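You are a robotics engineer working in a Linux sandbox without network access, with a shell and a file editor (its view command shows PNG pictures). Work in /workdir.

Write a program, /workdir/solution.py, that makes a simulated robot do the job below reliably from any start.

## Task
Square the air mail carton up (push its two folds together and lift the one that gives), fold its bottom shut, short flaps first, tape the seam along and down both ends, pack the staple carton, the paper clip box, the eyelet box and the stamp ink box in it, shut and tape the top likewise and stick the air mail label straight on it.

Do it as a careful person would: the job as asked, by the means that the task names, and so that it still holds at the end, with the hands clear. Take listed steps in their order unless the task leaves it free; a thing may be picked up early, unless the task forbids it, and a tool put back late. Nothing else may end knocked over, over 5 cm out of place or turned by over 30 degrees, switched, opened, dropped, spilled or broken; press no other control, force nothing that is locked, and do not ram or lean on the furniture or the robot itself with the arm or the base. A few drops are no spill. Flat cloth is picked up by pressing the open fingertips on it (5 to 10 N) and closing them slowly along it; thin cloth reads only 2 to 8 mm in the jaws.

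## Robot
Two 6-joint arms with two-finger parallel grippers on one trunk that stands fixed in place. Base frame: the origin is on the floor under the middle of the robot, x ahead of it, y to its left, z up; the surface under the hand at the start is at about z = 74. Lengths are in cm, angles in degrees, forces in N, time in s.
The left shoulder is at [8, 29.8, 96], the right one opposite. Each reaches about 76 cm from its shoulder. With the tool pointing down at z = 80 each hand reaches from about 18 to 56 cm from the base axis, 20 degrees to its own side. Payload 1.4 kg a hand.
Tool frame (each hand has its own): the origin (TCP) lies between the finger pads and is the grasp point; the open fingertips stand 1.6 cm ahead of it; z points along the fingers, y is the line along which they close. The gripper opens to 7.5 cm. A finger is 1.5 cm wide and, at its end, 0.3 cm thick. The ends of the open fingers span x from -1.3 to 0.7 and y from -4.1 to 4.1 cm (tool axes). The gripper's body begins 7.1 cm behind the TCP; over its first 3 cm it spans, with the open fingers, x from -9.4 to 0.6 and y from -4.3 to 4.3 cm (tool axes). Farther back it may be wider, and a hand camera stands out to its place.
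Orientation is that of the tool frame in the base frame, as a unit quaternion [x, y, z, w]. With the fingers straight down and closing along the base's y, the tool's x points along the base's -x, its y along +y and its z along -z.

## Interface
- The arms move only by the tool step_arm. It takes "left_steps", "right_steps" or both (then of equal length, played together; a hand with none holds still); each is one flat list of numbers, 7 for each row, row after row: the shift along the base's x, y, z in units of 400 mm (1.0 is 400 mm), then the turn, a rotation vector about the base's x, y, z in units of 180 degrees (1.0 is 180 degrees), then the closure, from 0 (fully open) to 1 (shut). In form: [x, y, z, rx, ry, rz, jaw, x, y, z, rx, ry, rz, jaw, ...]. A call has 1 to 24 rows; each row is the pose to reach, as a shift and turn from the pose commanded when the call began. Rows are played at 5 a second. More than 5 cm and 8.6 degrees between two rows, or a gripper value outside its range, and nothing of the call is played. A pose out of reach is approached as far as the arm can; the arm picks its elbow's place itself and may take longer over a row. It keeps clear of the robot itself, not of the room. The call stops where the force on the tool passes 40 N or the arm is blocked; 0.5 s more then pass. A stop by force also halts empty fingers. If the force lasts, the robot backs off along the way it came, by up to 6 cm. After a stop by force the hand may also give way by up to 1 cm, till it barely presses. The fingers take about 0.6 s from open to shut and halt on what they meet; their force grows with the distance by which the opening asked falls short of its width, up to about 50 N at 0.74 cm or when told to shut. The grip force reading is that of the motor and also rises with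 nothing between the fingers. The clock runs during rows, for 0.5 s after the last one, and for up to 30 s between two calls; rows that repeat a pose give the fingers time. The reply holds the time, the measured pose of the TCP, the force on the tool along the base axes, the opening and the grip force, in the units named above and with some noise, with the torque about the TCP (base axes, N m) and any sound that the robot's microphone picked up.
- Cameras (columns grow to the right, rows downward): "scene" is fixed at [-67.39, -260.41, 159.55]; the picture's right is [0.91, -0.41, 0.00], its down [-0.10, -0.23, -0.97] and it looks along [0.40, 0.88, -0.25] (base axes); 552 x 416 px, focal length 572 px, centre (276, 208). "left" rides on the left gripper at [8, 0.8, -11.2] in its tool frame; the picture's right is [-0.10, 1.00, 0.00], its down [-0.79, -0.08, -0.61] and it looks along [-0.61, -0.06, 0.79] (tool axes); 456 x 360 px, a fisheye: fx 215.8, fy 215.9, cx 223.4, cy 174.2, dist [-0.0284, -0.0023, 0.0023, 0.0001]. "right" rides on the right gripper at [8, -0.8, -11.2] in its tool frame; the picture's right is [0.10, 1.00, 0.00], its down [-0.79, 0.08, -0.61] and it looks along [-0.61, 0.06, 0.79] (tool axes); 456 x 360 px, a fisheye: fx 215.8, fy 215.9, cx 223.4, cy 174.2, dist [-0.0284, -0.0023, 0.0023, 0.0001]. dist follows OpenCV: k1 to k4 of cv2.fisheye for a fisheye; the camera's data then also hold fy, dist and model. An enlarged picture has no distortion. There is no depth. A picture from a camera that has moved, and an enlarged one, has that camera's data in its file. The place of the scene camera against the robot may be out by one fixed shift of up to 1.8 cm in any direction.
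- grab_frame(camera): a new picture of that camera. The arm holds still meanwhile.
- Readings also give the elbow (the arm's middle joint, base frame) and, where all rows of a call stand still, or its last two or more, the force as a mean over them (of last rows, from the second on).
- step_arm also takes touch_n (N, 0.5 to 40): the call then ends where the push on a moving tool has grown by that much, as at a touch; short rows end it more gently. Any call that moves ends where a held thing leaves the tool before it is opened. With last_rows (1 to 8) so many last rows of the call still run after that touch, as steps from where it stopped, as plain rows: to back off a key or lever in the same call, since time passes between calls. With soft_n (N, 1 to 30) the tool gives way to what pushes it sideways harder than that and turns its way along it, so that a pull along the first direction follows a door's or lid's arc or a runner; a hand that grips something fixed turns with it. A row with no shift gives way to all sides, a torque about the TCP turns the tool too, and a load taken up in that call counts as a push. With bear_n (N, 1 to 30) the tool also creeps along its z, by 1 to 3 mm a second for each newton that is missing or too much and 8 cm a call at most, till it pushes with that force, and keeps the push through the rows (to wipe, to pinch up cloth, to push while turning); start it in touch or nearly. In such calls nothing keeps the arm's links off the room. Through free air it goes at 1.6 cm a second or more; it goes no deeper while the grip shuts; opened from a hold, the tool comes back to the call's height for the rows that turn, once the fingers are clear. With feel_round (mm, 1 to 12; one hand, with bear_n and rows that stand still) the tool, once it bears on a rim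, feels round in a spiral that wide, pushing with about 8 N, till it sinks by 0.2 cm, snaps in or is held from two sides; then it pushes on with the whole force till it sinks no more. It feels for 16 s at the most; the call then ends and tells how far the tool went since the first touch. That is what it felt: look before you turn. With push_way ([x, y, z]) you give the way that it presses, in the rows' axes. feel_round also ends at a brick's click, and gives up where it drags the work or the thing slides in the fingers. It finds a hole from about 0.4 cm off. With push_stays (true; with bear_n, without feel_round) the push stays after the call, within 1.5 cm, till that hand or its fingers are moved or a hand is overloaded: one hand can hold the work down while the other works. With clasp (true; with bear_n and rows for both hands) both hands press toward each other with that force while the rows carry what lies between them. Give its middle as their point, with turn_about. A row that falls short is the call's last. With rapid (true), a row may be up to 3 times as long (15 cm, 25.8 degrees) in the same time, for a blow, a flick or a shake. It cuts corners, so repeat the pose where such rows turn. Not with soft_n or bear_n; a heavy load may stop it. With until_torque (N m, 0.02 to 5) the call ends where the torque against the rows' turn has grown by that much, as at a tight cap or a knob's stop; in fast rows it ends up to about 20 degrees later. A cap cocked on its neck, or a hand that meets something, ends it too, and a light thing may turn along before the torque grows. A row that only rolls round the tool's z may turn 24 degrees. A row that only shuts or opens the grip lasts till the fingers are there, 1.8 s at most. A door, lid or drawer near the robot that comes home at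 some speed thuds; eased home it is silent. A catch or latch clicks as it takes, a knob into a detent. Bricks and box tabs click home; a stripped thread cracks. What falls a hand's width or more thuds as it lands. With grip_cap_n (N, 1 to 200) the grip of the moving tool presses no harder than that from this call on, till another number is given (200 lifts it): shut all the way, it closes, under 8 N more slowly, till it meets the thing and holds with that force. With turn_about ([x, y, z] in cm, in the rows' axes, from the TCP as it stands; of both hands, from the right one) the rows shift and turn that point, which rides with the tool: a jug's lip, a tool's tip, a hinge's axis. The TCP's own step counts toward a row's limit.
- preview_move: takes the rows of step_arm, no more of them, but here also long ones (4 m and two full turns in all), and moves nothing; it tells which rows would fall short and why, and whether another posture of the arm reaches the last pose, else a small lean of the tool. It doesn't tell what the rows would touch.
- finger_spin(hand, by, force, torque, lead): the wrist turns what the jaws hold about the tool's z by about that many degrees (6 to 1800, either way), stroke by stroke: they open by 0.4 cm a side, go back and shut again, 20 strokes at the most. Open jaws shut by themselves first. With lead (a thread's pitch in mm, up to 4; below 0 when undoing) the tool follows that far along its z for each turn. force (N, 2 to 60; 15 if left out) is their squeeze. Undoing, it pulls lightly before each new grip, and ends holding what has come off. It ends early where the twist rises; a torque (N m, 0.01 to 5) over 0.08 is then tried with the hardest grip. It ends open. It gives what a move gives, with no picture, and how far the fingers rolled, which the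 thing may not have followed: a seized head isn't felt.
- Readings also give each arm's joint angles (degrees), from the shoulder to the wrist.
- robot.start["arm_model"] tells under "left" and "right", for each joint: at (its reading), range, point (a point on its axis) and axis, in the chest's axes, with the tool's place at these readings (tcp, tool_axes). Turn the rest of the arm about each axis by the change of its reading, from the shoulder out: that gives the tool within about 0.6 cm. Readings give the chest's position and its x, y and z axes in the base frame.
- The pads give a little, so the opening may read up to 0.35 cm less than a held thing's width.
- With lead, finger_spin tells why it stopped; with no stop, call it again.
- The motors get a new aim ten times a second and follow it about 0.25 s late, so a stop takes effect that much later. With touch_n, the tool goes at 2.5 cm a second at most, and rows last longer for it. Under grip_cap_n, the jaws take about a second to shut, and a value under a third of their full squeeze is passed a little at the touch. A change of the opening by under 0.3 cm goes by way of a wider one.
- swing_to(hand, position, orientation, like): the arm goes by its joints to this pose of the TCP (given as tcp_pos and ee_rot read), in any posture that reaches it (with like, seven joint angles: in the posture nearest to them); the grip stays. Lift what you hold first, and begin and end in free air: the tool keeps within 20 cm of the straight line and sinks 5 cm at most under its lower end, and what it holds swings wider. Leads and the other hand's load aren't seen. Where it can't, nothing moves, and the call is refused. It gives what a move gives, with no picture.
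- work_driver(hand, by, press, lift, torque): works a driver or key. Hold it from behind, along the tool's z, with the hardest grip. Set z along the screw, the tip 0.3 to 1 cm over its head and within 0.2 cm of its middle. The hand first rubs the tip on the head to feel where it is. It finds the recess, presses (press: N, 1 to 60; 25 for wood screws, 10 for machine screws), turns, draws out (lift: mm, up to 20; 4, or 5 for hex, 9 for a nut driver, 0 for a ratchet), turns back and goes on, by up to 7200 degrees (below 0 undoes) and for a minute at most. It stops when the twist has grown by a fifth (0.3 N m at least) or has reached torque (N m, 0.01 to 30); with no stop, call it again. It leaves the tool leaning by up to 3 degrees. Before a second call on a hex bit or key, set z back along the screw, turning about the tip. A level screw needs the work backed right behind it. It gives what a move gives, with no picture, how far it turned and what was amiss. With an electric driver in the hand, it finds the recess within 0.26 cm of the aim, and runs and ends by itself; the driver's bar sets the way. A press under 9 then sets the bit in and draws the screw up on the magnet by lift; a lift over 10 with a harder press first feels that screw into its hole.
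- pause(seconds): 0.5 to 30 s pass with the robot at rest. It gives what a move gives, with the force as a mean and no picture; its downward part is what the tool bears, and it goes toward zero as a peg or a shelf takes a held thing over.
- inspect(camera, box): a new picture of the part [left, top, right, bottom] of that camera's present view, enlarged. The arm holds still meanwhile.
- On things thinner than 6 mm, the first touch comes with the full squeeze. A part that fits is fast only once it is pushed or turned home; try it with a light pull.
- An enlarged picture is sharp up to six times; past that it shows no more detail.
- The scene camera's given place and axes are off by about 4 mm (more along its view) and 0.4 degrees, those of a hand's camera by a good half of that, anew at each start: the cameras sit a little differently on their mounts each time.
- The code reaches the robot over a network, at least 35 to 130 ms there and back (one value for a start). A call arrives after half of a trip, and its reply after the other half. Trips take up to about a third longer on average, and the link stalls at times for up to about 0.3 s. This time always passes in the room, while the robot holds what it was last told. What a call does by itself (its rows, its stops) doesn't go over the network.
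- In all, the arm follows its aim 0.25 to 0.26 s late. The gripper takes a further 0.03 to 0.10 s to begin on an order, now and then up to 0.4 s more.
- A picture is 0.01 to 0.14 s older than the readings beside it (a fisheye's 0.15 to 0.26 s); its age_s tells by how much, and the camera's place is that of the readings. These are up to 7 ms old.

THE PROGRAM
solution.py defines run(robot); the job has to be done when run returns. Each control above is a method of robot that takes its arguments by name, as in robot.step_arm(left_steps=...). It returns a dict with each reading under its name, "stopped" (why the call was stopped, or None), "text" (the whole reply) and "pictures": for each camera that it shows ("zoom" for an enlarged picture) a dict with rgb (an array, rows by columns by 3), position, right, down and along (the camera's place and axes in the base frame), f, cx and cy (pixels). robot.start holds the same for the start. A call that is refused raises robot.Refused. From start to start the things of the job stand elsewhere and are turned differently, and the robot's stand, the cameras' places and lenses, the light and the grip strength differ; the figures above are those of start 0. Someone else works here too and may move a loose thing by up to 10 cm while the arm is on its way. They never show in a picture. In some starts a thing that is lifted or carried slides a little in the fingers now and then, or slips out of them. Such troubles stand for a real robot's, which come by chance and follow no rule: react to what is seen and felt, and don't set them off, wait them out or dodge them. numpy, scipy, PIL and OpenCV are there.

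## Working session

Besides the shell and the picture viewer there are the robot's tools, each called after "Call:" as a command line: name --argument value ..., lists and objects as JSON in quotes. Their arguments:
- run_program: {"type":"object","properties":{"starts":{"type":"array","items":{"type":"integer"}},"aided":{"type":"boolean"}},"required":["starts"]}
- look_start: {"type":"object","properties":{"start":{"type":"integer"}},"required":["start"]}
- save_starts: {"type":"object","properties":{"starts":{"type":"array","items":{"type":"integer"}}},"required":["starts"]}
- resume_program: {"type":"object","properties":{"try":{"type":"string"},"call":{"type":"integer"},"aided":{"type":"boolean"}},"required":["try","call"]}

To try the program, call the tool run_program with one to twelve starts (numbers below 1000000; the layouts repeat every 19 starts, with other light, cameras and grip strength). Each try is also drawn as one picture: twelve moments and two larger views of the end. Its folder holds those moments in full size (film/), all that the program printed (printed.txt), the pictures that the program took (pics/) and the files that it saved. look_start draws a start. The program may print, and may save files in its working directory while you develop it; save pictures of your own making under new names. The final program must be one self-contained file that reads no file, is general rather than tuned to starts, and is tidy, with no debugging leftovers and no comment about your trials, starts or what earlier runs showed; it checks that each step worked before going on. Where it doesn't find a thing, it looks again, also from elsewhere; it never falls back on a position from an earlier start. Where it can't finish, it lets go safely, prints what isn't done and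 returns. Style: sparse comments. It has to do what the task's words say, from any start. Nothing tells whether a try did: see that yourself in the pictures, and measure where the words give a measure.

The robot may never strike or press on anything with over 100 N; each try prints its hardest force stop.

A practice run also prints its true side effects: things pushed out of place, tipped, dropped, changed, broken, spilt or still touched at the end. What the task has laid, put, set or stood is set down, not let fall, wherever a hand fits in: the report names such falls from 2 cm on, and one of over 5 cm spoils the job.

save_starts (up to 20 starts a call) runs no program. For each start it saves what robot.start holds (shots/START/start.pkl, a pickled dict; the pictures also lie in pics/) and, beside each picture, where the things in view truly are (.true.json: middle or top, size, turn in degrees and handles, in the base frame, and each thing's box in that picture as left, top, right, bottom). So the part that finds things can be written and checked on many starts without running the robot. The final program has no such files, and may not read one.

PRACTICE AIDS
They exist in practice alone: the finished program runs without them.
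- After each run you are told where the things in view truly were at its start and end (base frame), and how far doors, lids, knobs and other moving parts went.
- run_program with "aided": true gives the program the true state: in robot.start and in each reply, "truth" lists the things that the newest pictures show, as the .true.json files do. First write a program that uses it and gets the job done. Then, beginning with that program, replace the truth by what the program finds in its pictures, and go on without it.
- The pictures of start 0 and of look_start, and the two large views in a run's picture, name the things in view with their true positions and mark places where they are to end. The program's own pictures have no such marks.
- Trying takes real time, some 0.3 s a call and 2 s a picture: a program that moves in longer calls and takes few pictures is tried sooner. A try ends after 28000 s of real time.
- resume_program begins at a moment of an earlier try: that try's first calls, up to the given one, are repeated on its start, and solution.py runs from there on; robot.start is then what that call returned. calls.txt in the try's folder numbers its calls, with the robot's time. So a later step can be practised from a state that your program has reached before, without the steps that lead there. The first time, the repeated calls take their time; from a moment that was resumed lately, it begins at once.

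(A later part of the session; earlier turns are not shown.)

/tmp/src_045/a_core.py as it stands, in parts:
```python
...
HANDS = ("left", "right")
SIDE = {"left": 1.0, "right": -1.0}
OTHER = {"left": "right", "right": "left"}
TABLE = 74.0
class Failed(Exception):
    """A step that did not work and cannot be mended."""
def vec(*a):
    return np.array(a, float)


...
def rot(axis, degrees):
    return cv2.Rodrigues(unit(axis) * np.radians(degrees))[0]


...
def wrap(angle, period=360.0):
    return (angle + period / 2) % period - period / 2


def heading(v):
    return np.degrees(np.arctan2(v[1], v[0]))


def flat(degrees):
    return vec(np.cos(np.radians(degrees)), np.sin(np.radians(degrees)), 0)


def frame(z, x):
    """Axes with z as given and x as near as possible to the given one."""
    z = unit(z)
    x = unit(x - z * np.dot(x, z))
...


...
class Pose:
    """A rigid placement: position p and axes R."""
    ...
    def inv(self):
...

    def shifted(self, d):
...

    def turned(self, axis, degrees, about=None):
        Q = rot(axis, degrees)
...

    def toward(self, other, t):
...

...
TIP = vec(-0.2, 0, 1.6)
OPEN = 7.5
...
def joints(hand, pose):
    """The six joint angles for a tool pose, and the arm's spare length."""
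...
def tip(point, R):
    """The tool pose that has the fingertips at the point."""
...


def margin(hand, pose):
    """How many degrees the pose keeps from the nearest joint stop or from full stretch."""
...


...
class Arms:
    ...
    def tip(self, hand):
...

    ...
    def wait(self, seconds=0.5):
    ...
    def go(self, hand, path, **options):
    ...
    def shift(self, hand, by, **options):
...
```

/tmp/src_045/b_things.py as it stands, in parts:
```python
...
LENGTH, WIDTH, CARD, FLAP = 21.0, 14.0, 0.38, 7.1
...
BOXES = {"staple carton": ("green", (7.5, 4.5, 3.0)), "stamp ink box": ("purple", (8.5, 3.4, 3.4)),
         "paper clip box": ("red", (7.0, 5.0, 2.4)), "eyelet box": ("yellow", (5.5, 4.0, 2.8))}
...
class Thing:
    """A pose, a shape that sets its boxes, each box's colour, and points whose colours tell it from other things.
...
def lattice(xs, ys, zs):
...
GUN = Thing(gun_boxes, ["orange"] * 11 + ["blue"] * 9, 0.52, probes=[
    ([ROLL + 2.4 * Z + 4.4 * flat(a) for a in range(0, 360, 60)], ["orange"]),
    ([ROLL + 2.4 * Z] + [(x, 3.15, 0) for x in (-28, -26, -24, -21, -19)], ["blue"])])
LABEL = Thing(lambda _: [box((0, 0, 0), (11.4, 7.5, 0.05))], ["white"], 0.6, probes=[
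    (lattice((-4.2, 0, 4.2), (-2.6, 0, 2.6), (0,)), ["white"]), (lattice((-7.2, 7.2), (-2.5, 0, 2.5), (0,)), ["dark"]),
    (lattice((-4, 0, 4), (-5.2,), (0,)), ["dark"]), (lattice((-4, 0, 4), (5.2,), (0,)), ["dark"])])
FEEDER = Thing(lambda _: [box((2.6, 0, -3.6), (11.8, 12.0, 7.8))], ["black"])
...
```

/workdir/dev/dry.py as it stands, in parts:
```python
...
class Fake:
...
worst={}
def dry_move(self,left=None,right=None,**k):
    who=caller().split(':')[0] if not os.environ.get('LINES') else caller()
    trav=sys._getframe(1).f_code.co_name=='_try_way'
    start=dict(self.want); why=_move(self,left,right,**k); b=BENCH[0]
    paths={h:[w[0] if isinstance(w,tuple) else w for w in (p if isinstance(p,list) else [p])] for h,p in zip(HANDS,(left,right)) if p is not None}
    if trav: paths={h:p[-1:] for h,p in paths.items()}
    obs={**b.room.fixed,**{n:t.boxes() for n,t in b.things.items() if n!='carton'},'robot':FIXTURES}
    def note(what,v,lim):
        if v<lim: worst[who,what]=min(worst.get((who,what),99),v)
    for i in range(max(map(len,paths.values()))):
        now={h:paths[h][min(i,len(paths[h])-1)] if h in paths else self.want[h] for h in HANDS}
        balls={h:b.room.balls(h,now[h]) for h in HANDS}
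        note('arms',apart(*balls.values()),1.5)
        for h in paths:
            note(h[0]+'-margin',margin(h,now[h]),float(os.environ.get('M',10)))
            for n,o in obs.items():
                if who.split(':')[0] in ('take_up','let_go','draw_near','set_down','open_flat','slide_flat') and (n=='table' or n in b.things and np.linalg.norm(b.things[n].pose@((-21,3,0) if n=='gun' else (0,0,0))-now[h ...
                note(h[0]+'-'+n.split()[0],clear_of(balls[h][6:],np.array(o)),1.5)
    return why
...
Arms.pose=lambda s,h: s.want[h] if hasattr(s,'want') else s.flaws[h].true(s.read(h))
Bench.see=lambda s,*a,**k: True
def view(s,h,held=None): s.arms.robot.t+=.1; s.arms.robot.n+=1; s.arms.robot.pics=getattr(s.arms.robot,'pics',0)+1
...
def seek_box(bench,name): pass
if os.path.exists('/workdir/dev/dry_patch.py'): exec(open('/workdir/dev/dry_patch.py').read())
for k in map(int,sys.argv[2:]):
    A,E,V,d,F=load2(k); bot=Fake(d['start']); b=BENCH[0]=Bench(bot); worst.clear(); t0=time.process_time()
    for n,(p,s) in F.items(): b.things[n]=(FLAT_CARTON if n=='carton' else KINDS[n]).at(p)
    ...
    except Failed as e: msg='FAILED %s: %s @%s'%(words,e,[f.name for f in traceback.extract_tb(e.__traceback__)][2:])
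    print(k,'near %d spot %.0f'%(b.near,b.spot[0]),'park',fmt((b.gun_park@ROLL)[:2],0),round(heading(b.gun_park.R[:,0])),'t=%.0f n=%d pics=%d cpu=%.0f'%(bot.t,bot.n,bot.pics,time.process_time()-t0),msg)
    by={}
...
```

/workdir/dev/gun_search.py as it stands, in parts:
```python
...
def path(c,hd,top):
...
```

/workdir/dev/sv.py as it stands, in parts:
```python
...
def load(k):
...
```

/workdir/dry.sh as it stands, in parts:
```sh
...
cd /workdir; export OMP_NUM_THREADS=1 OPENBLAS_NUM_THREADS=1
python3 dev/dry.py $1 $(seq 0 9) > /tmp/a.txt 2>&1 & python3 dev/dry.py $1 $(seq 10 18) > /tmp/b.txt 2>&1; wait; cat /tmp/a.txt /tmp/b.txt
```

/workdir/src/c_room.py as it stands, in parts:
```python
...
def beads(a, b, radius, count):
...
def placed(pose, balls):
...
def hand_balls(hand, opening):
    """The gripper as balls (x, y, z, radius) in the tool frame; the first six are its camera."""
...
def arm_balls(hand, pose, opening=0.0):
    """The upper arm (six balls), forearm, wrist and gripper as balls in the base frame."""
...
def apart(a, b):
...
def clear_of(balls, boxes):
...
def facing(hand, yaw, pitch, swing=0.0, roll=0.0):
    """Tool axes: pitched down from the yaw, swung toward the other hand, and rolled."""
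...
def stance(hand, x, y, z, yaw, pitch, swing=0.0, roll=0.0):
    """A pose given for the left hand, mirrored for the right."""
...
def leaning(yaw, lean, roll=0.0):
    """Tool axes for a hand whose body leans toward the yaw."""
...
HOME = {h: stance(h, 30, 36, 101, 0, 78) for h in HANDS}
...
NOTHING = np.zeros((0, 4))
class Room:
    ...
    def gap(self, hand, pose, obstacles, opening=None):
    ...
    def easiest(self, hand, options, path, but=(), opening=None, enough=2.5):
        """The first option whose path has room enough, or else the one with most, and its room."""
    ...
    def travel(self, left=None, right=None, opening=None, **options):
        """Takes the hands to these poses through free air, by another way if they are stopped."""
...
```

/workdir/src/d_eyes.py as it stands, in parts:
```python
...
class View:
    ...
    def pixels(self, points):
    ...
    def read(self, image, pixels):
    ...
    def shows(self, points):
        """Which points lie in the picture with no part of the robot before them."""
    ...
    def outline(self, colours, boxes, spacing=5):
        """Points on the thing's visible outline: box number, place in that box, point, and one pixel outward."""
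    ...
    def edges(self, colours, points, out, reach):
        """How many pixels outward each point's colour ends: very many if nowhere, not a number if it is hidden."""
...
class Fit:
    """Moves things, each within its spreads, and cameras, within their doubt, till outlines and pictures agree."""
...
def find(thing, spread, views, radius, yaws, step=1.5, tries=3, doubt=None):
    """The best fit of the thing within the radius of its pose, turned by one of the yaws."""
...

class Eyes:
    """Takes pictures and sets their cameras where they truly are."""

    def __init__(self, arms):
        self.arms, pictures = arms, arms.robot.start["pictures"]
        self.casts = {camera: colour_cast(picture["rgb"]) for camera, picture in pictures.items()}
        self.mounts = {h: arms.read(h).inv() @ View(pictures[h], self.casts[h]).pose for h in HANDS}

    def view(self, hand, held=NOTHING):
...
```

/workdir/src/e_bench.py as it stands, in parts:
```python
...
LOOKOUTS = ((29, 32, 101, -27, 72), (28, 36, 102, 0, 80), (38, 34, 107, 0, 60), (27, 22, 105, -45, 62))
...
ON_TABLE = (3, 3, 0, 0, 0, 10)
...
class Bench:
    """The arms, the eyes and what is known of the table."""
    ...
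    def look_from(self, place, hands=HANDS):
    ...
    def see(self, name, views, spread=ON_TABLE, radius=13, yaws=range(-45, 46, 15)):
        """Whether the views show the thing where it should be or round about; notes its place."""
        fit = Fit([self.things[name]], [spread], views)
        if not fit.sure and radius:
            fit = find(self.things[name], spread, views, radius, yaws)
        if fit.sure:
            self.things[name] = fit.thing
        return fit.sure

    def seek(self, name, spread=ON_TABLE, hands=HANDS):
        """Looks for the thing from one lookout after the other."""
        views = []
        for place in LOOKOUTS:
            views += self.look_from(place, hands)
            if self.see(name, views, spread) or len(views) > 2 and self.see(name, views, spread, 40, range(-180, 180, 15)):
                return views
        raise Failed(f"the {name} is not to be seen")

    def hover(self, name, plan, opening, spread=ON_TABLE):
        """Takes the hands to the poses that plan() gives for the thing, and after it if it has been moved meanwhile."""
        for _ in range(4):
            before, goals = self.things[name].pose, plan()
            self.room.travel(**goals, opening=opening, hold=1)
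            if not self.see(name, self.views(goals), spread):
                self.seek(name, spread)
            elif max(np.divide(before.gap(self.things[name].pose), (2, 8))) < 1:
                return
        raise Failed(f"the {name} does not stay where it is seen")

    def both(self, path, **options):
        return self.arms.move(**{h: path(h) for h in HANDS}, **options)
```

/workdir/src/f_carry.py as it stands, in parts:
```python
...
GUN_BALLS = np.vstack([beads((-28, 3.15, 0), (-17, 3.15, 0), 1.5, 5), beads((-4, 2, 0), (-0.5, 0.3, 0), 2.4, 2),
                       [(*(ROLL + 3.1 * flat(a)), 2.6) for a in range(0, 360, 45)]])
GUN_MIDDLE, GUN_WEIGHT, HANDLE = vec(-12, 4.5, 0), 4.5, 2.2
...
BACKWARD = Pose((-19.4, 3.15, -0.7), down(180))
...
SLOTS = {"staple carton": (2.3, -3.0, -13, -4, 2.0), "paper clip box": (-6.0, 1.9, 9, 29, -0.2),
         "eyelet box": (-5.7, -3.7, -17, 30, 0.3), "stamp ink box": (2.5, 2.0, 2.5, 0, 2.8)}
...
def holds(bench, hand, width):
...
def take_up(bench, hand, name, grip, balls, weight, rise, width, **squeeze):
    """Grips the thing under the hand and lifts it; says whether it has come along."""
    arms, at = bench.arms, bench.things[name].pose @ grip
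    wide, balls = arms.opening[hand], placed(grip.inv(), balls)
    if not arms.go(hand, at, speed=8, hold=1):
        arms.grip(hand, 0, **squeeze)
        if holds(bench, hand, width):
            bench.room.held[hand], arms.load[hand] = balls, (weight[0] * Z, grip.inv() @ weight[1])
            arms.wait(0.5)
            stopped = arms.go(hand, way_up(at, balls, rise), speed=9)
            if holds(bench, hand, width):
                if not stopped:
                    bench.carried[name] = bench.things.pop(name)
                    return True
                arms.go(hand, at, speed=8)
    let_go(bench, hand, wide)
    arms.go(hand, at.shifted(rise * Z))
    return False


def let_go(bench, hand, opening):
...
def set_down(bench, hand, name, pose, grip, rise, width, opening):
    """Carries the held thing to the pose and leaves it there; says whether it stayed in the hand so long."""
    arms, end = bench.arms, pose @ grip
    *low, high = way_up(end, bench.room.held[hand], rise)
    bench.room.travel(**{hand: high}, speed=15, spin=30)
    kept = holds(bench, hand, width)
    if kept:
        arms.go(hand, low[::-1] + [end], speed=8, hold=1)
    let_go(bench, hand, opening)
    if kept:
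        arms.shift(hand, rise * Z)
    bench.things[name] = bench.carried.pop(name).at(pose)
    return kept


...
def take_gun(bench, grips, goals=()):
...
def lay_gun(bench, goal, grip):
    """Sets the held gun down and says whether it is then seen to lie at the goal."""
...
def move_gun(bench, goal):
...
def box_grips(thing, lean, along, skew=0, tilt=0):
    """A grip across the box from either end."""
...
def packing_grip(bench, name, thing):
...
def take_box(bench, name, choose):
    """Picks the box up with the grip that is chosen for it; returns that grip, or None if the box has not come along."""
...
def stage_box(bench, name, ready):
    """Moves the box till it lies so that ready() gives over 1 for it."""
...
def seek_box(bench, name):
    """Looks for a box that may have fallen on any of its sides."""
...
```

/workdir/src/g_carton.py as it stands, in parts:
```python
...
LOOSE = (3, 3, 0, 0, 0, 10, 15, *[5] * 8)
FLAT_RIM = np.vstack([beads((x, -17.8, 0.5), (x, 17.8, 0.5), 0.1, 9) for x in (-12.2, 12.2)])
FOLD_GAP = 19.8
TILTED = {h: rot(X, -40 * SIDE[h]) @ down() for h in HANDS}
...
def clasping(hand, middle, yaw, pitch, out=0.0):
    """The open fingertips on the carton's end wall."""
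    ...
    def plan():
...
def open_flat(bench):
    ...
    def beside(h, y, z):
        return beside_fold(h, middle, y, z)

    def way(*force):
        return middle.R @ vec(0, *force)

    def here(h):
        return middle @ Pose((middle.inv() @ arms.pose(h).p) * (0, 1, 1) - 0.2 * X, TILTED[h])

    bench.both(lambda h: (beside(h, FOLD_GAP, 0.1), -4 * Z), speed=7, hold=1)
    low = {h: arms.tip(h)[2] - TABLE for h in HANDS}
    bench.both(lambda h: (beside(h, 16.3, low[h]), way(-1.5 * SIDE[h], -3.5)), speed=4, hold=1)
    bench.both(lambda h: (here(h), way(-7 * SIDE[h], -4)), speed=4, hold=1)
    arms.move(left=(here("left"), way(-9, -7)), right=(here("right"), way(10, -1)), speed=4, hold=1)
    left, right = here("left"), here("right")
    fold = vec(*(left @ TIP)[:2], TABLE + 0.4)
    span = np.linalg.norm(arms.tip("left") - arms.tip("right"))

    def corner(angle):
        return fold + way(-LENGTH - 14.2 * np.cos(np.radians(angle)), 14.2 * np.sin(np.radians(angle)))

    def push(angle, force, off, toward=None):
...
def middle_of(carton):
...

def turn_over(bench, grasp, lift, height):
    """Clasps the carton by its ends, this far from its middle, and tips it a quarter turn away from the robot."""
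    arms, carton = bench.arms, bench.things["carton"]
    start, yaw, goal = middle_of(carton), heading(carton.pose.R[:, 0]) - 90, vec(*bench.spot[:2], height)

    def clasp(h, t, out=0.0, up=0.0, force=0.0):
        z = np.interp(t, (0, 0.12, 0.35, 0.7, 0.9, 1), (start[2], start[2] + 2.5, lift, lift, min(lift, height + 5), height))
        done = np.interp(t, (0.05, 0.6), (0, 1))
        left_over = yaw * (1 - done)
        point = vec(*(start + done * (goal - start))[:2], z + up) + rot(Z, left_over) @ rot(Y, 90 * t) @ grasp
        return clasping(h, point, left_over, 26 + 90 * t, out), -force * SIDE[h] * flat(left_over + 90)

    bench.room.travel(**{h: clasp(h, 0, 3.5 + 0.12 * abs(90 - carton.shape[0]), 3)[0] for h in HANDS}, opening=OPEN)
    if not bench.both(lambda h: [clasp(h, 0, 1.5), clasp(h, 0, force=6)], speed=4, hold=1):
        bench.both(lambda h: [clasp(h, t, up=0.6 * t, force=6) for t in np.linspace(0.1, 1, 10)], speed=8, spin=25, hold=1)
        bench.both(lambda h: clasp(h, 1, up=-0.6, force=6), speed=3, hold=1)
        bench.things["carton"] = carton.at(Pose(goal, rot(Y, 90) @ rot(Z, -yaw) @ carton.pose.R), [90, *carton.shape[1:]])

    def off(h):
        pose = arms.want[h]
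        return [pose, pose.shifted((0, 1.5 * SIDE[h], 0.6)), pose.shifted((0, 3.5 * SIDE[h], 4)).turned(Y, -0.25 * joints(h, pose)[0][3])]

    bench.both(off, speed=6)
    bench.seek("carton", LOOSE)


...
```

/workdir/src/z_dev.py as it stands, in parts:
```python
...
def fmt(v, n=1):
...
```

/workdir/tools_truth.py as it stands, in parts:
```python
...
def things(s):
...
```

View /workdir/pics/m.png

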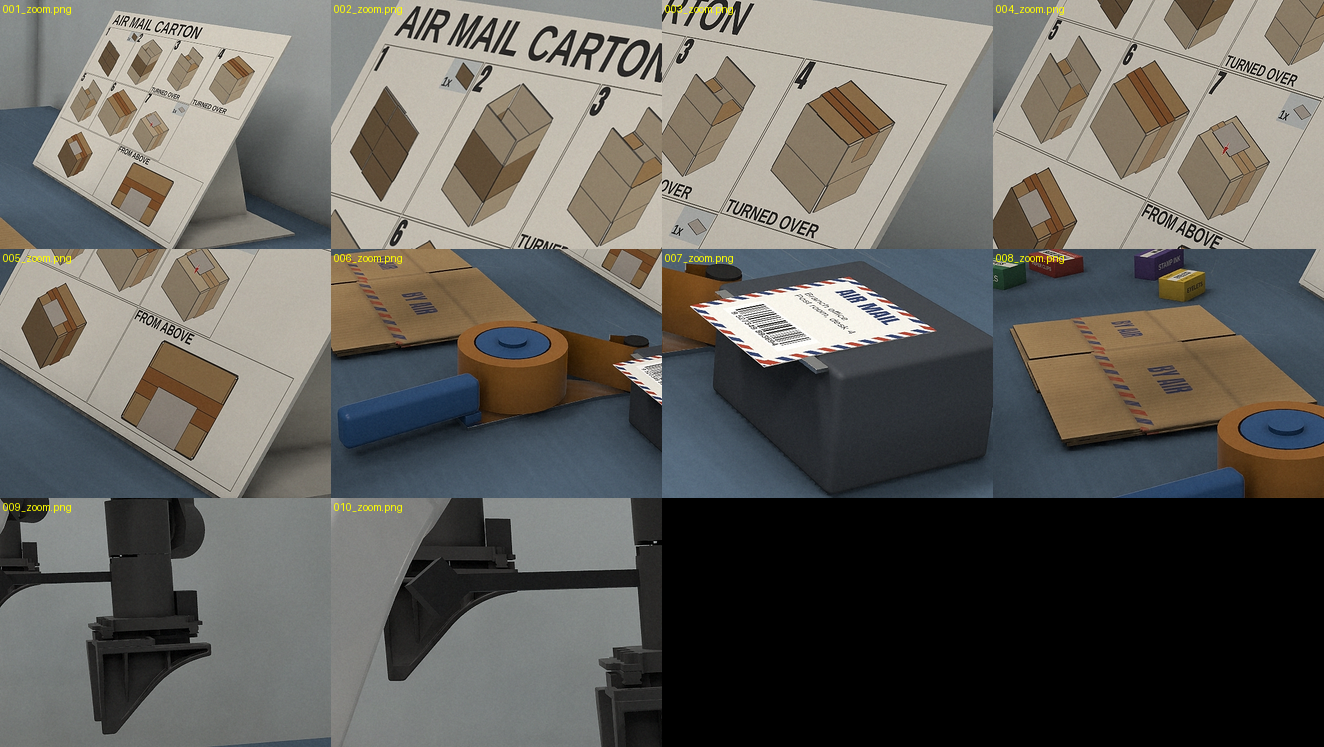

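```bash
cd /workdir && python3 - <<'E'
p='src/e_bench.py'; s=open(p).read()
old=s[s.index("    def hover("):s.index("    def both(")]
new='''    def hover(self, name, plan, opening, spread=ON_TABLE):
        """Takes the hands to the poses that plan() gives for the thing, and after it if it has been moved meanwhile."""
        for _ in range(4):
            before, goals = self.things[name].pose, plan()
            self.room.travel(**goals, opening=opening, hold=1)
            seen = self.see(name, self.views(goals), spread)
            if not seen:
                self.seek(name, spread)
            if max(np.divide(before.gap(self.things[name].pose), (2, 8))) < 1:
                return seen or self.room.travel(**plan(), opening=opening)
        raise Failed(f"the {name} does not stay where it is seen")

'''
s=s.replace(old,new); open(p,'w').write(s)

p='src/f_carry.py'; s=open(p).read()
s=s.replace("    if not arms.go(hand, at, speed=8, hold=1):\n","    if not (arms.go(hand, at.shifted(2.5 * Z), speed=14) or arms.go(hand, at, speed=4, hold=1)):\n")
s=s.replace("        arms.go(hand, low[::-1] + [end], speed=8, hold=1)\n","        arms.go(hand, (low[-1] if low else end).shifted(2 * Z), speed=12)\n        arms.go(hand, low[::-1] + [end], speed=4, hold=1)\n")
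open(p,'w').write(s)

p='src/g_carton.py'; s=open(p).read()
s=s.replace("FOLD_GAP = 19.8","FOLD_GAP = 19.4")
s=s.replace('''    bench.both(lambda h: (beside(h, FOLD_GAP, 0.1), -4 * Z), speed=7, hold=1)
    low = {h: arms.tip(h)[2] - TABLE for h in HANDS}
    bench.both(lambda h: (beside(h, 16.3, low[h]), way(-1.5 * SIDE[h], -3.5)), speed=4, hold=1)
    bench.both(lambda h: (here(h), way(-7 * SIDE[h], -4)), speed=4, hold=1)
''','''    bench.both(lambda h: beside(h, FOLD_GAP, 2), speed=12)
    bench.both(lambda h: (beside(h, FOLD_GAP, 0.2), -2 * Z), speed=2.5, hold=1)
    low = {h: arms.tip(h)[2] - TABLE for h in HANDS}
    bench.both(lambda h: (beside(h, 17.0, low[h]), way(-1.5 * SIDE[h], -0.5)), speed=2, hold=1)
    bench.both(lambda h: (here(h), way(-7 * SIDE[h], -3)), speed=2, hold=1)
''')
old=s[s.index("def turn_over("):]
new='''def upper(carton):
    """Where the angles of the flaps that are uppermost begin in the carton's shape."""
    return 5 if carton.pose.R[2, 2] > 0 else 1


def rim_of(carton):
    """The middle of the standing carton's upper rim, with x along the seam toward the left hand."""
    return Pose(middle_of(carton) + 5.05 * Z, rot(Z, wrap(heading(carton.pose.R[:, 0]) - 110, 180) + 110))


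def turn_over(bench, grasp, lift, height):
    """Clasps the carton by its ends, this far from its middle, and tips it a quarter turn away from the robot."""
    arms, goal = bench.arms, vec(*bench.spot[:2], TABLE + height)

    def yaw():
        return wrap(heading(bench.things["carton"].pose.R[:, 0]) - 90, 180)

    def clasp(h, t, out=0.0, up=0.0, force=0.0):
        start, top = middle_of(bench.things["carton"]), TABLE + lift
        z = np.interp(t, (0, 0.12, 0.35, 0.7, 0.9, 1), (start[2], start[2] + 2.5, top, top, min(top, goal[2] + 5), goal[2]))
        done = np.interp(t, (0.05, 0.6), (0, 1))
        left_over = yaw() * (1 - done)
        point = vec(*(start + done * (goal - start))[:2], z + up) + rot(Z, left_over) @ rot(Y, 90 * t) @ grasp
        return clasping(h, point, left_over, 26 + 90 * t, out), -force * SIDE[h] * flat(left_over + 90)

    def off(h):
        pose = arms.want[h]
        return [pose, pose.shifted((0, 1.5 * SIDE[h], 0.6)), pose.shifted((0, 3.5 * SIDE[h], 4)).turned(Y, -0.25 * joints(h, pose)[0][3])]

    for _ in range(3):
        out = 3.5 + 0.12 * abs(90 - bench.things["carton"].shape[0])
        bench.hover("carton", lambda: {h: clasp(h, 0, out, 3)[0] for h in HANDS}, OPEN, LOOSE)
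        before = bench.things["carton"]
        after = before.at(Pose(goal, rot(Y, 90) @ rot(Z, -yaw()) @ before.pose.R), [90, *before.shape[1:]])
        if not bench.both(lambda h: [clasp(h, 0, 1.5), clasp(h, 0, force=6)], speed=4, hold=1):
            bench.both(lambda h: [clasp(h, t, up=0.6 * t, force=6) for t in np.linspace(0.1, 1, 10)], speed=8, spin=25, hold=1)
            bench.both(lambda h: clasp(h, 1, up=-0.6, force=6), speed=3, hold=1)
        bench.things["carton"] = after
        bench.both(off, speed=6)
        bench.seek("carton", LOOSE, others=[before])
        if bench.things["carton"].pose.R[:, 2] @ after.pose.R[:, 2] > 0.7:
            return
    raise Failed("the carton could not be turned over")


def stand_on_top(bench):
    turn_over(bench, vec(0, 0, 2.5), 15.5, 12.15)


def stand_on_bottom(bench):
    herd(bench, Pose(bench.spot, rot(Z, 90)))
    turn_over(bench, vec(-2.5, 0, 0), 15.5, 7.38)
    turn_over(bench, vec(-3, 0, 2.5), 11, 5.3)


def herding(hand, rim, out=0.0, force=0.0, twist=0.0):
    """The open left fingertips on one end wall of the standing carton, the shut right ones on the other."""
    yaw, outward = heading(rim.R[:, 0]), SIDE[hand] * rim.R[:, 0]
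    point = rim.p - 2.3 * Z + (11.1 + out) * outward
    if hand == "right":
        return tip(point, facing(hand, yaw - 90, 62, 14)), -force * outward
    lean = np.interp(yaw, (105, 143), (42, 32))
    return Pose(point + (0.2 - 0.04 * (lean - 32)) * outward, leaning(yaw + twist, lean)) @ Pose((0.5, 0, -1.6)), -force * outward


def herd(bench, goal):
    """Slides and turns the standing carton between the hands till it is at the goal on the table."""
    arms, jaws = bench.arms, {"left": OPEN, "right": 0}

    def rim():
        return rim_of(bench.things["carton"])

    end = Pose((*goal.p[:2], rim().p[2]), goal.R)
    for attempt in range(5):
        if max(np.divide(rim().gap(end), (1.5, 3.5))) < 1 + 0.25 * attempt:
            return
        bench.hover("carton", lambda: {h: herding(h, rim(), 3)[0].shifted(6 * Z) for h in HANDS}, jaws, LOOSE)
        start, twist = rim(), 0.0
        if not (bench.both(lambda h: herding(h, start, 2), speed=12)
                or bench.both(lambda h: [herding(h, start), herding(h, start, 0, 7)], speed=4, hold=1)):
            bench.both(lambda h: [herding(h, start.toward(end, t), 0, 7) for t in np.linspace(0, 1, 7)], speed=6, spin=20, hold=1)
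            for _ in range(2):
                twist += np.clip(wrap(heading(end.R[:, 1]) - heading(arms.pose("left").R[:, 1]), 180), -8, 8)
                bench.both(lambda h: herding(h, end, 0, 7, twist), spin=15, hold=1)
            bench.things["carton"] = bench.things["carton"].at(end @ start.inv() @ bench.things["carton"].pose)
        bench.both(lambda h: [herding(h, rim()), herding(h, rim(), 2), herding(h, rim(), 3)[0].shifted(6 * Z)], speed=8, hold=1)
        if not bench.see("carton", bench.views(), LOOSE):
            bench.seek("carton", LOOSE)
    raise Failed("the carton could not be brought into place")
'''
s=s.replace(old,new); open(p,'w').write(s)

p='src/e_bench.py'; s=open(p).read()
old=s[s.index("    def seek("):s.index("    def hover(")]
new='''    def seek(self, name, spread=ON_TABLE, others=()):
        """Looks for the thing, as it should be or in one of these other states, from one lookout after the other."""
        views, states = [], [self.things[name], *others]
        for place in LOOKOUTS:
            views += self.look_from(place)
            for reach in [(13, range(-45, 46, 15)), (40, range(-180, 180, 15))][:1 + (place != LOOKOUTS[0])]:
                fit = max((locate(state, spread, views, *reach) for state in states), key=lambda fit: fit.share)
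                if fit.sure:
                    self.things[name] = fit.thing
                    return views
        raise Failed(f"the {name} is not to be seen")

'''
s=s.replace(old,new)
s=s.replace('''        fit = Fit([self.things[name]], [spread], views)
        if not fit.sure and radius:
            fit = find(self.things[name], spread, views, radius, yaws)
''','''        fit = locate(self.things[name], spread, views, radius, yaws)
''')
open(p,'w').write(s)
p='src/d_eyes.py'; s=open(p).read()
s=s.replace('''class Eyes:''','''def locate(thing, spread, views, radius, yaws):
    """The thing's fit where it should be, or else the best one round about."""
    fit = Fit([thing], [spread], views)
    return fit if fit.sure or not radius else find(thing, spread, views, radius, yaws)


class Eyes:''')
open(p,'w').write(s)
E
cat > src/h_fold.py <<'E'


# ---------------------------------------------------------------- folding the flaps

LONG, SHORT = (0, 2), (1, 3)
PLOUGH = {"left": vec(-5.2, 1.9, -2.5), "right": vec(0.65, -2.3, -3.5)}


def swung(inward, angle):
    """The way in which a flap points when it is folded so far."""
    return np.cos(np.radians(angle)) * Z + np.sin(np.radians(angle)) * inward


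def flaps(bench, pair):
    carton = bench.things["carton"]
    return carton.shape[np.add(pair, upper(carton))]


def note_flaps(bench, pair, angles):
    carton = bench.things["carton"] = bench.things["carton"].at()
    carton.shape[np.add(pair, upper(carton))] = angles


def check_flaps(bench, pair):
    """Looks at these two upper flaps and gives their angles."""
    def agreement(angles):
        note_flaps(bench, pair, angles)
        carton, total = bench.things["carton"], 0
        for view in views:
            which, _, points, out = view.outline(carton.colours, carton.boxes())
            if len(which):
                miss = view.edges(carton.colours[which], points, out, 5)
                total += np.sum(np.abs(miss) < 2.5) - np.sum(miss > 99)
        return total

    views, hoped = [], flaps(bench, pair)
    for place in LOOKOUTS:
        views += bench.look_from(place)
        bench.see("carton", views, LOOSE)
        best = flaps(bench, pair)
        for k in (0, 1):
            trials = [best] + [np.where(np.arange(2) == k, angle, best) for angle in range(0, 91, 6)]
            best = trials[np.argmax([agreement(angles) + 8 * (angles is best) for angles in trials])]
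        note_flaps(bench, pair, best)
        if bench.see("carton", views, LOOSE):
            return flaps(bench, pair)
    note_flaps(bench, pair, hoped)
    bench.seek("carton", LOOSE)
    return flaps(bench, pair)


def fold_short(bench):
    """Bends both short flaps far past flat and holds them there, so that they spring back to level."""
    def at(h, angle, force=0.0, swing=42):
        rim = rim_of(bench.things["carton"])
        inward = -SIDE[h] * rim.R[:, 0]
        way = swung(inward, angle + 90)
        point = rim.p - 10.7 * inward - 0.4 * Z + 5.3 * swung(inward, angle) - 0.5 * way
        return tip(point, facing(h, heading(rim.R[:, 0]) - 90, 78 if swing > 30 else 88, swing, 90)), force * way

    for _ in range(3):
        bench.hover("carton", lambda: {h: at(h, -50)[0].shifted(3 * Z) for h in HANDS}, 0, LOOSE)
        if not bench.both(lambda h: [at(h, -25)] + [at(h, angle, 3) for angle in (0, 20, 45, 65, 90)]
                          + [at(h, angle, 3, 24) for angle in (105, 125, 146)], speed=7):
            bench.arms.wait(12)
        bench.both(lambda h: [at(h, angle, 0, 24) for angle in (120, 90, 55)] + [at(h, 60, 0, 50)[0].shifted(9.5 * Z)], speed=10)
        note_flaps(bench, SHORT, 93)
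        if check_flaps(bench, SHORT).min() > 70:
            return
    raise Failed("the short flaps did not fold")


def fold_long(bench):
    """Ploughs the long flaps down with the sides of the fingers; they spring back to a roof."""
    arms = bench.arms

    def at(h, angle, share=0.0):
        rim = rim_of(bench.things["carton"])
        yaw, inward = heading(rim.R[:, 0]) - 90, -SIDE[h] * rim.R[:, 1]
        slope = np.interp(angle, (0, 30, 50, 70, 85), (45, 50, 62, 78, 86))
        R = facing(h, yaw, slope + 14, 55) if h == "left" else facing(h, yaw, 110 - slope, 55, 45)
        edge = rim @ (2.5 * SIDE[h], 7.2 * SIDE[h], 0) + FLAP * swung(inward, angle)
        way = np.clip(angle + 8, 35, 90)
        return Pose(edge - R @ PLOUGH[h], R), 7 * share / np.cos(np.radians(way - max(angle, 0))) * swung(inward, way + 90)

    for _ in range(3):
        first = min(flaps(bench, LONG).min(), 20)
        bench.hover("carton", lambda: {h: at(h, first - 10)[0].shifted(6.5 * Z) for h in HANDS}, 0, LOOSE)
        arms.point.update(PLOUGH)
        if not (bench.both(lambda h: at(h, first - 10), speed=10) or bench.both(
                lambda h: [at(h, first + rise, share) for rise, share in ((0, 0.3), (8, 0.8), (20, 1))]
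                + [at(h, angle, 1) for angle in (42, 55, 70, 88)], speed=4, hold=1)):
            arms.wait(8)
        bench.both(lambda h: [at(h, 70, 0.4), at(h, 50), at(h, 30), at(h, 30)[0].shifted(5 * Z)], speed=8)
        arms.point.update(left=TIP, right=TIP)
        note_flaps(bench, LONG, 52)
        if check_flaps(bench, LONG).min() > 40:
            return
    raise Failed("the long flaps did not fold")


def fold_shut(bench):
    herd(bench, Pose(bench.spot, rot(Z, 90)))
    fold_short(bench)
    fold_long(bench)
E
cat > src/i_tape.py <<'E'


# ---------------------------------------------------------------- taping

UPENDED = np.column_stack([-Z, -X, Y])
WALL, ROLLER, TAIL, STEEP = 12.15, 1.4, 7.0, 46

# The roller's place along the seam and over the lid, the gun's tilt, and its push along the seam and upward.
BEFORE_WALL = (-15, 5, 5)
FIRST_WALL = ((-14.3, 2, 0), (-14.3, -4, 0), (-WALL, -4, 0), (-WALL, -4, 0, 6), (-WALL, -0.6, 0, 6), (-WALL, 0.4, 0, 2),
              (-12.4, 2.9, 0), (-9.5, 3.2, 5), (-9.5, ROLLER, 8), (-9.5, ROLLER, 8, 0, -6), (-2, ROLLER, 10, 0, -6))
LAST_WALL = ((9.5, ROLLER, 15, 0, -6), (10.5, 1.8, 18), (13, 1.8, 26), (13, -1.6, STEEP), (WALL, -1.6, STEEP, -6),
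             (WALL, -TAIL, STEEP, -6))
CUT = ((WALL, -TAIL, 36, -4), (WALL, -TAIL, 31, -4), (WALL, 0.8 - TAIL, 30, -4), (WALL, 1.6 - TAIL, 28, -4), (WALL, 2.4 - TAIL, 26, -4))
AWAY = ((15, -5.5, 40), (16, 4, 22), (5, 7, 10))


def lid_of(carton):
    return rim_of(carton).shifted(CARD / 2 * Z)


def rolling(lid, grip, along, up, tilt, push=0.0, lift=0.0):
    return lid @ Pose((along, 0, up), rot(Y, tilt) @ UPENDED) @ grip, lid.R @ vec(push, 0, lift)


def straddling(lid, up, force=0.0):
    """The open left fingertips on both long flaps, near the seam's last end."""
    return tip(lid @ (6.5, 0, up), leaning(heading(lid.R[:, 0]), 42)), -force * Z


def pinning(lid, up, force=0.0):
    """The shut left fingertips on the lid, beside the gun's way."""
    return tip(lid @ (7, -5.6, up), leaning(heading(lid.R[:, 0]) - 45, 55, -45)), -force * Z


def taping_place(bench):
    """Where on the table, and how turned, the carton leaves both arms most room for taping."""
    height, held = lid_of(bench.things["carton"]).p[2], placed(BACKWARD.inv(), GUN_BALLS)
    obstacles, best = bench.room.obstacles(("carton", "gun", "table")), (None, -np.inf)

    def rooms(lid):
        for left, keys in ((straddling(lid, 0)[0], FIRST_WALL[1::9]), (pinning(lid, 0)[0], LAST_WALL[::5] + CUT[1:2])):
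            yield margin("left", left) / 8
            for key in keys:
                pose = rolling(lid, BACKWARD, *key)[0]
                balls = np.vstack([arm_balls("right", pose, 2), placed(pose, held)])
                yield from (margin("right", pose) / 8, clear_of(balls[6:], obstacles), apart(balls, arm_balls("left", left, 3)))
        for h in HANDS:
            pose = herding(h, lid, 3)[0]
            yield from (margin(h, pose) / 5, clear_of(arm_balls(h, pose, OPEN)[6:], obstacles))

    for x, y, yaw in lattice(bench.spot[0] + vec(0, -2, -4, -6), (2, 0, 4, -2, -4), (140, 136, 144, 148)):
        if x >= bench.near + 10:
            lid, least = Pose((x, y, height), rot(Z, yaw)), 3.0
            for room in rooms(lid):
                least = min(least, room)
                if least < best[1] + 0.1:
                    break
            else:
                best = lid, least
    return best[0]


def seat_in_hand(bench, grip):
    """The right hand's grip on the gun as both cameras show it, or None if they do not."""
    hand, views = bench.arms.pose("right"), bench.views()
    boxes = GUN.at(grip.inv()).boxes()
    views = [copy.copy(view) for view in views]
    for view in views:
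        view.balls = view.balls[:len(view.balls) - len(GUN_BALLS)]
    fit = Fit([Thing(lambda _: boxes, GUN.colours, 0.45).at(hand)], [(0.5, 0.5, 0.5, 5, 5, 5)], views, (30, 20, 14, 9, 6, 4, 3))
    return grip @ fit.thing.pose.inv() @ hand if fit.sure else None


def lay_tape(bench):
    """Holds the flaps down and rolls one strip up the first wall, along the seam and down the last."""
    arms, room = bench.arms, bench.room

    def lid():
        return lid_of(bench.things["carton"])

    def roll(keys, **options):
        return arms.go("right", [rolling(lid(), grip, *key) for key in keys], hold=1, **options)

    def hold_down():
        arms.go("left", straddling(lid(), 5), speed=10)
        for up, force, opening in ((2.4, 10, OPEN), (1.5, 11, 5), (0.6, 11, 3.2)):
            arms.go("left", straddling(lid(), up, force), speed=4, opening=opening, hold=1)

    def pin():
        arms.go("left", [arms.want["left"], straddling(lid(), 5)], speed=5)
        arms.go("left", pinning(lid(), 3), opening=0)
        arms.go("left", [pinning(lid(), 0.4), pinning(lid(), 0.4, 10)], speed=3, hold=1)

    grip = take_gun(bench, [BACKWARD])
    room.travel(left=stance("left", *LOOKOUTS[0]), right=rolling(lid(), grip, *BEFORE_WALL)[0], speed=15, spin=30, hold=2)
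    grip = seat_in_hand(bench, grip) or grip
    arms.point["right"], arms.load["right"] = grip.inv().p, (GUN_WEIGHT * Z, grip.inv() @ GUN_MIDDLE)
    bench.hover("carton", lambda: {"left": straddling(lid(), 9)[0]}, OPEN, LOOSE)
    hold_down()
    note_flaps(bench, LONG, 89)
    bench.see("carton", bench.views(["left"]), (1, 1, 0, 0, 0, 3), 0)
    if not (roll(FIRST_WALL[:2], speed=8) or roll(FIRST_WALL[2:], speed=3)):
        pin()
        if not (roll(LAST_WALL[:1], speed=4) or roll(LAST_WALL[1:], speed=3, spin=15)):
            for key in CUT:
                if roll([key], speed=4, spin=15) or "snap" in arms.last["text"]:
                    break
            roll(AWAY, speed=8)
    arms.go("left", [arms.want["left"], arms.want["left"].shifted(6 * Z)], speed=8)
    room.travel(left=HOME["left"])
    lay_gun(bench, bench.gun_park, grip)


def tape_shut(bench):
    herd(bench, taping_place(bench))
    lay_tape(bench)
    if check_flaps(bench, LONG).min() < 80:
        raise Failed("the tape does not hold the flaps shut")
E
cat > src/j_pack.py <<'E'


# ---------------------------------------------------------------- packing

def floor_of(carton):
    return rim_of(carton).shifted(-9.8 * Z)


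def in_carton(bench, name, views):
    """Whether the box's colour shows over a good part of its size inside the carton."""
    colour, (length, width, height) = BOXES[name]
    points = floor_of(bench.things["carton"]) @ lattice(np.arange(-10, 10.1, 0.5), np.arange(-6.5, 6.6, 0.5), (height,))
    return max(0.25 * np.sum(view.shows(points) * view.read(view.masks[colour], view.pixels(points)[None])[0])
               for view in views) > 0.2 * length * width


def put_in(bench, name, grip):
    """Lowers the held box into its slot, lets it go and says whether it is then seen in the carton."""
    arms, (x, y, tilt, *_) = bench.arms, SLOTS[name]
    width = bench.carried[name].shape[1]
    grip = box_grips(bench.carried[name], *SLOTS[name][3:])[0]

    def at(up):
        share = np.interp(up, (1, 5, 12), (1, 0.8, 0.4))
        place = vec(x, share * y, up + abs(np.sin(np.radians(tilt))) * width / 2)
        return floor_of(bench.things["carton"]) @ Pose(place, rot(X, share * tilt) @ rot(Z, 180)) @ grip

    def above():
        return max((at(19.5).turned(Y, -lean) for lean in (0, 10, 20, 30)), key=lambda pose: min(margin("left", pose), 22))

    bench.hover("carton", lambda: {"left": above()}, None, LOOSE)
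    if holds(bench, "left", width):
        arms.go("left", [at(up) for up in (15, 12, 8, 5)], speed=8)
        arms.go("left", [at(1), at(0)], speed=3.5, hold=1)
    let_go(bench, "left", width + 0.7)
    if arms.tip("left")[2] < TABLE + 19:
        arms.go("left", [at(up) for up in (1, 5, 8, 12, 15)] + [above()], speed=9, hold=1)
    return in_carton(bench, name, bench.views(["left"]))


def pack(bench):
    bench.room.travel(right=HOME["right"])
    for name in SLOTS:
        for attempt in range(5):
            if attempt == 4:
                raise Failed(f"the {name} could not be packed")
            stage_box(bench, name, lambda thing: packing_grip(bench, name, thing)[1])
            if grip := take_box(bench, name, packing_grip):
                packed, thing = put_in(bench, name, grip), bench.carried.pop(name)
                if packed:
                    break
                bench.things[name] = thing
                seek_box(bench, name)
E
cat > src/k_label.py <<'E'


# ---------------------------------------------------------------- labelling

PINCH, FAR_END = vec(-4.3, 0, 0), vec(5.7, 0, 0)


def label_grip(skew, pitch, roll):
    """The fingertips over and under the label's near end."""
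    return Pose(PINCH, rot(Z, skew) @ rot(Y, pitch) @ frame(X, -Z) @ rot(Z, roll)) @ Pose((0, 0, -1.6))


def label_place(lid):
    return lid @ Pose((0, -2.9, 0.1))


def to_label(label, grip):
    at = label @ grip
    return [at.shifted(up * Z - back * flat(heading(at.R[:, 2]))) for back, up in ((5, 5), (5, 0), (0, 0))]


def off_feeder(label, grip):
    return [(label @ grip).shifted(up * Z - back * label.R[:, 0]) for back, up in ((3, 1.5), (4, 12))]


def laying(place, grip, angle):
    """The hand on the arc about the label's far end."""
    return (place @ grip).shifted(10 * (place.R[:, 0] - swung(place.R[:, 0], 90 - angle) * (1, 1, -1)) + 0.35 * Z)


def dabbing(place, along, up, force=0.0):
    return tip(place @ (along, 0, up), leaning(heading(place.R[:, 0]), 35)), -force * Z


def label_plan(bench):
    """The grip to take the label with, the grip to lay it with and the carton's place that leave most room."""
    room, label, best = bench.room, bench.things["label"].pose, (None, -np.inf)
    height = lid_of(bench.things["carton"]).p[2]
    lids = [Pose((*bench.spot[:2], height), rot(Z, yaw)) for yaw in (90, 80, 70, 60)]
    for skew, roll in itertools.product((0, -10, 10, -20, 20, -30, 30), (90, -90)):
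        pitch, pick = room.easiest("right", (20, 30, 40, 50), lambda pitch: to_label(label, label_grip(skew, pitch, roll))
                                   + off_feeder(label, label_grip(skew, pitch, roll)), ("label", "feeder", "carton"), 3, 2)
        grip = label_grip(skew, 22, roll)
        lid, lay = room.easiest("right", lids, lambda lid: [laying(label_place(lid), grip, a) for a in (0, 60)], ("carton",), 1.5, 2)
        score = min(pick, lay, 2) - 0.01 * abs(skew) - 0.005 * pitch
        if score > best[1]:
            best = (label_grip(skew, pitch, roll), grip, lid), score
    return best


def take_label(bench, grip):
    arms = bench.arms
    bench.hover("label", lambda: {"right": to_label(bench.things["label"].pose, grip)[0]}, 3)
    label = bench.things.pop("label").pose
    bench.room.fixed["feeder"] = FEEDER.at(label).boxes()
    arms.go("right", to_label(label, grip)[1:], speed=5, hold=1)
    arms.grip("right", 0)
    arms.go("right", off_feeder(label, grip)[0], speed=3)
    arms.go("right", off_feeder(label, grip)[1], speed=6, hold=1)


def lay_label(bench, grip):
    arms, room = bench.arms, bench.room

    def place():
        return label_place(lid_of(bench.things["carton"]))

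    room.held["right"] = placed(grip.inv(), beads(PINCH, PINCH + (6, 0, -6), 3.5, 3))
    room.travel(left=dabbing(place(), 12, 9)[0], right=laying(place(), grip, 75), opening={"left": 3.5}, speed=12, spin=25, hold=2)
    bench.see("carton", bench.views(), LOOSE)
    for angles in ((55,), (45, 35, 25), (15, 6)):
        arms.go("right", [laying(place(), grip, angle) for angle in angles], speed=3, hold=1)
        bench.see("carton", bench.views(), LOOSE, 0)
    arms.go("left", [dabbing(place(), 3, 2)], speed=10)
    arms.go("left", [dabbing(place(), 3, 0.3), dabbing(place(), 3, 0.3, 6)], speed=3, hold=1)
    arms.go("left", [dabbing(place(), 3, 2), dabbing(place(), -1, 2), dabbing(place(), -1, 0.3), dabbing(place(), -1, 0.3, 6)], speed=4, hold=1)
    room.held["right"] = NOTHING
    arms.shift("right", 0.5 * Z, opening=1.4, hold=2)
    arms.shift("right", -3.5 * place().R[:, 0], speed=2, hold=1)
    arms.shift("right", -6 * place().R[:, 0] + 4 * Z, speed=8)
    for along in (-3.2, -5.2, 1, 5.2):
        arms.go("left", [arms.want["left"].shifted(1.5 * Z), dabbing(place(), along, 1.5), dabbing(place(), along, 0.3),
                         dabbing(place(), along, 0.3, 6)], speed=4, hold=1)
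    arms.go("left", [arms.want["left"], dabbing(place(), 12, 9)], speed=8)


def stick_label(bench):
    (pick, grip, lid), _ = label_plan(bench)
    herd(bench, lid)
    bench.room.travel(left=HOME["left"])
    take_label(bench, pick)
    lay_label(bench, grip)
    bench.things["label"] = LABEL.at(label_place(lid_of(bench.things["carton"])))
    bench.see("label", bench.look_from(LOOKOUTS[3]), ON_TABLE, 4, range(-20, 21, 10))


def put_gun_back(bench):
    move_gun(bench, bench.gun_home)
    bench.room.travel(**HOME)
E
cat > src/y_run.py <<'E'


# ---------------------------------------------------------------- the job

STEPS = (("find the things", Bench.survey), ("make room", make_room), ("square the carton up", square_up),
         ("turn its bottom up", stand_on_top), ("fold the bottom shut", fold_shut), ("tape the bottom", tape_shut),
         ("stand the carton on its bottom", stand_on_bottom), ("pack the boxes", pack), ("fold the top shut", fold_shut),
         ("tape the top", tape_shut), ("stick the label on", stick_label), ("put the tape gun back", put_gun_back))
E
sed -i 's/^def pack(bench)/def pack_boxes(bench)/' src/j_pack.py; sed -i 's/"pack the boxes", pack)/"pack the boxes", pack_boxes)/' src/y_run.py
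```

```text
(no output)
```

```bash
cd /workdir && python3 - <<'E'
p='src/k_label.py'; s=open(p).read()
s=s.replace("""    return (place @ grip).shifted(10 * (place.R[:, 0] - swung(place.R[:, 0], 90 - angle) * (1, 1, -1)) + 0.35 * Z)""",
"""    return place @ Pose(10 * (X - rot(Y, angle) @ X) + 0.35 * Z) @ grip""")
open(p,'w').write(s)
p='dev/dry.py'; s=open(p).read()
a=s.index("Bench.see=lambda"); b=s.index("if os.path.exists('/workdir/dev/dry_patch.py')")
s=s[:a]+'''class FakeFit:
    sure=True; share=1.0
def locate(thing,spread,views,*a):
    f=FakeFit(); f.thing=thing
    n=sum(len(v.outline(thing.colours,thing.boxes())[0]) for v in views)
    g=sys._getframe(1)
    while g.f_code.co_name in ('see','seek','hover','<genexpr>'): g=g.f_back
    if n<(60 if len(thing.colours)==12 else 25): worst[g.f_code.co_name,'sees']=min(worst.get((g.f_code.co_name,'sees'),999),n)
    return f
def view(s,h,held=NOTHING):
    r=s.arms.robot; r.t+=.1; r.n+=1; r.pics=getattr(r,'pics',0)+1
    v=copy.copy([w for w in V if w.hand==h][0]); tool=s.arms.want[h]; v.pose=tool@s.mounts[h]
    v.balls=np.vstack([placed(tool,hand_balls(h,round(s.arms.opening[h],1))[6:]+(0,0,0,.6)),np.vstack([arm_balls(OTHER[h],s.arms.want[OTHER[h]],s.arms.opening[OTHER[h]]),held])+(0,0,0,1)])
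    return v
Eyes.view=view
holds=lambda bench,hand,width: True
def seek_box(bench,name): pass
def check_flaps(bench,pair):
    bench.look_from(LOOKOUTS[0]); return flaps(bench,pair)
in_carton=lambda *a: True
seat_in_hand=lambda *a: None
_tp=taping_place
def taping_place(b):
    p=_tp(b); INFO.append('tape'+fmt((*p.p[:2],heading(p.R[:,0])),0)); return p
_lp=label_plan
def label_plan(b):
    r=_lp(b); (g,_,lid),sc=r; INFO.append('label skew %.0f pitch %.0f roll %d hd %.0f score %.1f'%(heading(g.R[:,2]),-np.degrees(np.arcsin(g.R[2,2])),np.sign(g.R[1,0]),heading(lid.R[:,0]),sc)); return r
INFO=[]
'''+s[b:]
s=s.replace("worst.clear();","worst.clear(); INFO.clear();").replace("time.process_time()-t0),msg)","time.process_time()-t0),*INFO,msg)")
s=s.replace("            note(h[0]+'-margin'","            if 'carton' in b.things and not who.startswith('put_in'): note(h[0]+'-armcarton',clear_of(balls[h][6:26],b.things['carton'].boxes()),.8)\n            note(h[0]+'-margin'")
s=s.replace("    by={}\n","    by={}\n    if os.environ.get('FROM'): [worst.pop(k) for k in list(worst) if k[0].split(':')[0] in ('open_flat','slide_flat')]\n")
open(p,'w').write(s)
E
export OMP_NUM_THREADS=1; time python3 dev/dry.py 11 0 4 6
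```

```text
Traceback (most recent call last):
  File "/workdir/dev/dry.py", line 75, in <module>
    for words,step in STEPS[1:int(sys.argv[1])+1]: step(b)
                                                   ~~~~^^^
  File "/workdir/src/f_carry.py", line 238, in make_room
    move_gun(bench, bench.gun_park)
    ~~~~~~~~^^^^^^^^^^^^^^^^^^^^^^^
  File "/workdir/src/f_carry.py", line 96, in move_gun
    if not any(lay_gun(bench, goal, take_gun(bench, FORWARD, [goal])) for _ in range(3)):
           ~~~^^^^^^^^^^^^^^^^^^^^^^^^^^^^^^^^^^^^^^^^^^^^^^^^^^^^^^^^^^^^^^^^^^^^^^^^^^
  File "/workdir/src/f_carry.py", line 96, in <genexpr>
    if not any(lay_gun(bench, goal, take_gun(bench, FORWARD, [goal])) for _ in range(3)):
                                    ~~~~~~~~^^^^^^^^^^^^^^^^^^^^^^^^
  File "/workdir/src/f_carry.py", line 80, in take_gun
    bench.hover("gun", lambda: {"right": (bench.things["gun"].pose @ grip()).shifted(10 * Z)}, 5.5)
    ~~~~~~~~~~~^^^^^^^^^^^^^^^^^^^^^^^^^^^^^^^^^^^^^^^^^^^^^^^^^^^^^^^^^^^^^^^^^^^^^^^^^^^^^^^^^^^^
  File "/workdir/src/e_bench.py", line 105, in hover
    seen = self.see(name, self.views(goals), spread)
  File "z_dev", line 136, in spy_see
  File "z_dev", line 123, in report
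  File "z_dev", line 76, in true_pose
    except Failed as e: msg='FAILED %s: %s @%s'%(words,e,[f.name for f in traceback.extract_tb(e.__traceback__)][2:])
        ^^^^^^^^^^^^^
AttributeError: 'Fake' object has no attribute 'fresh'

real	0m2.531s
user	0m1.618s
sys	0m0.179s
```

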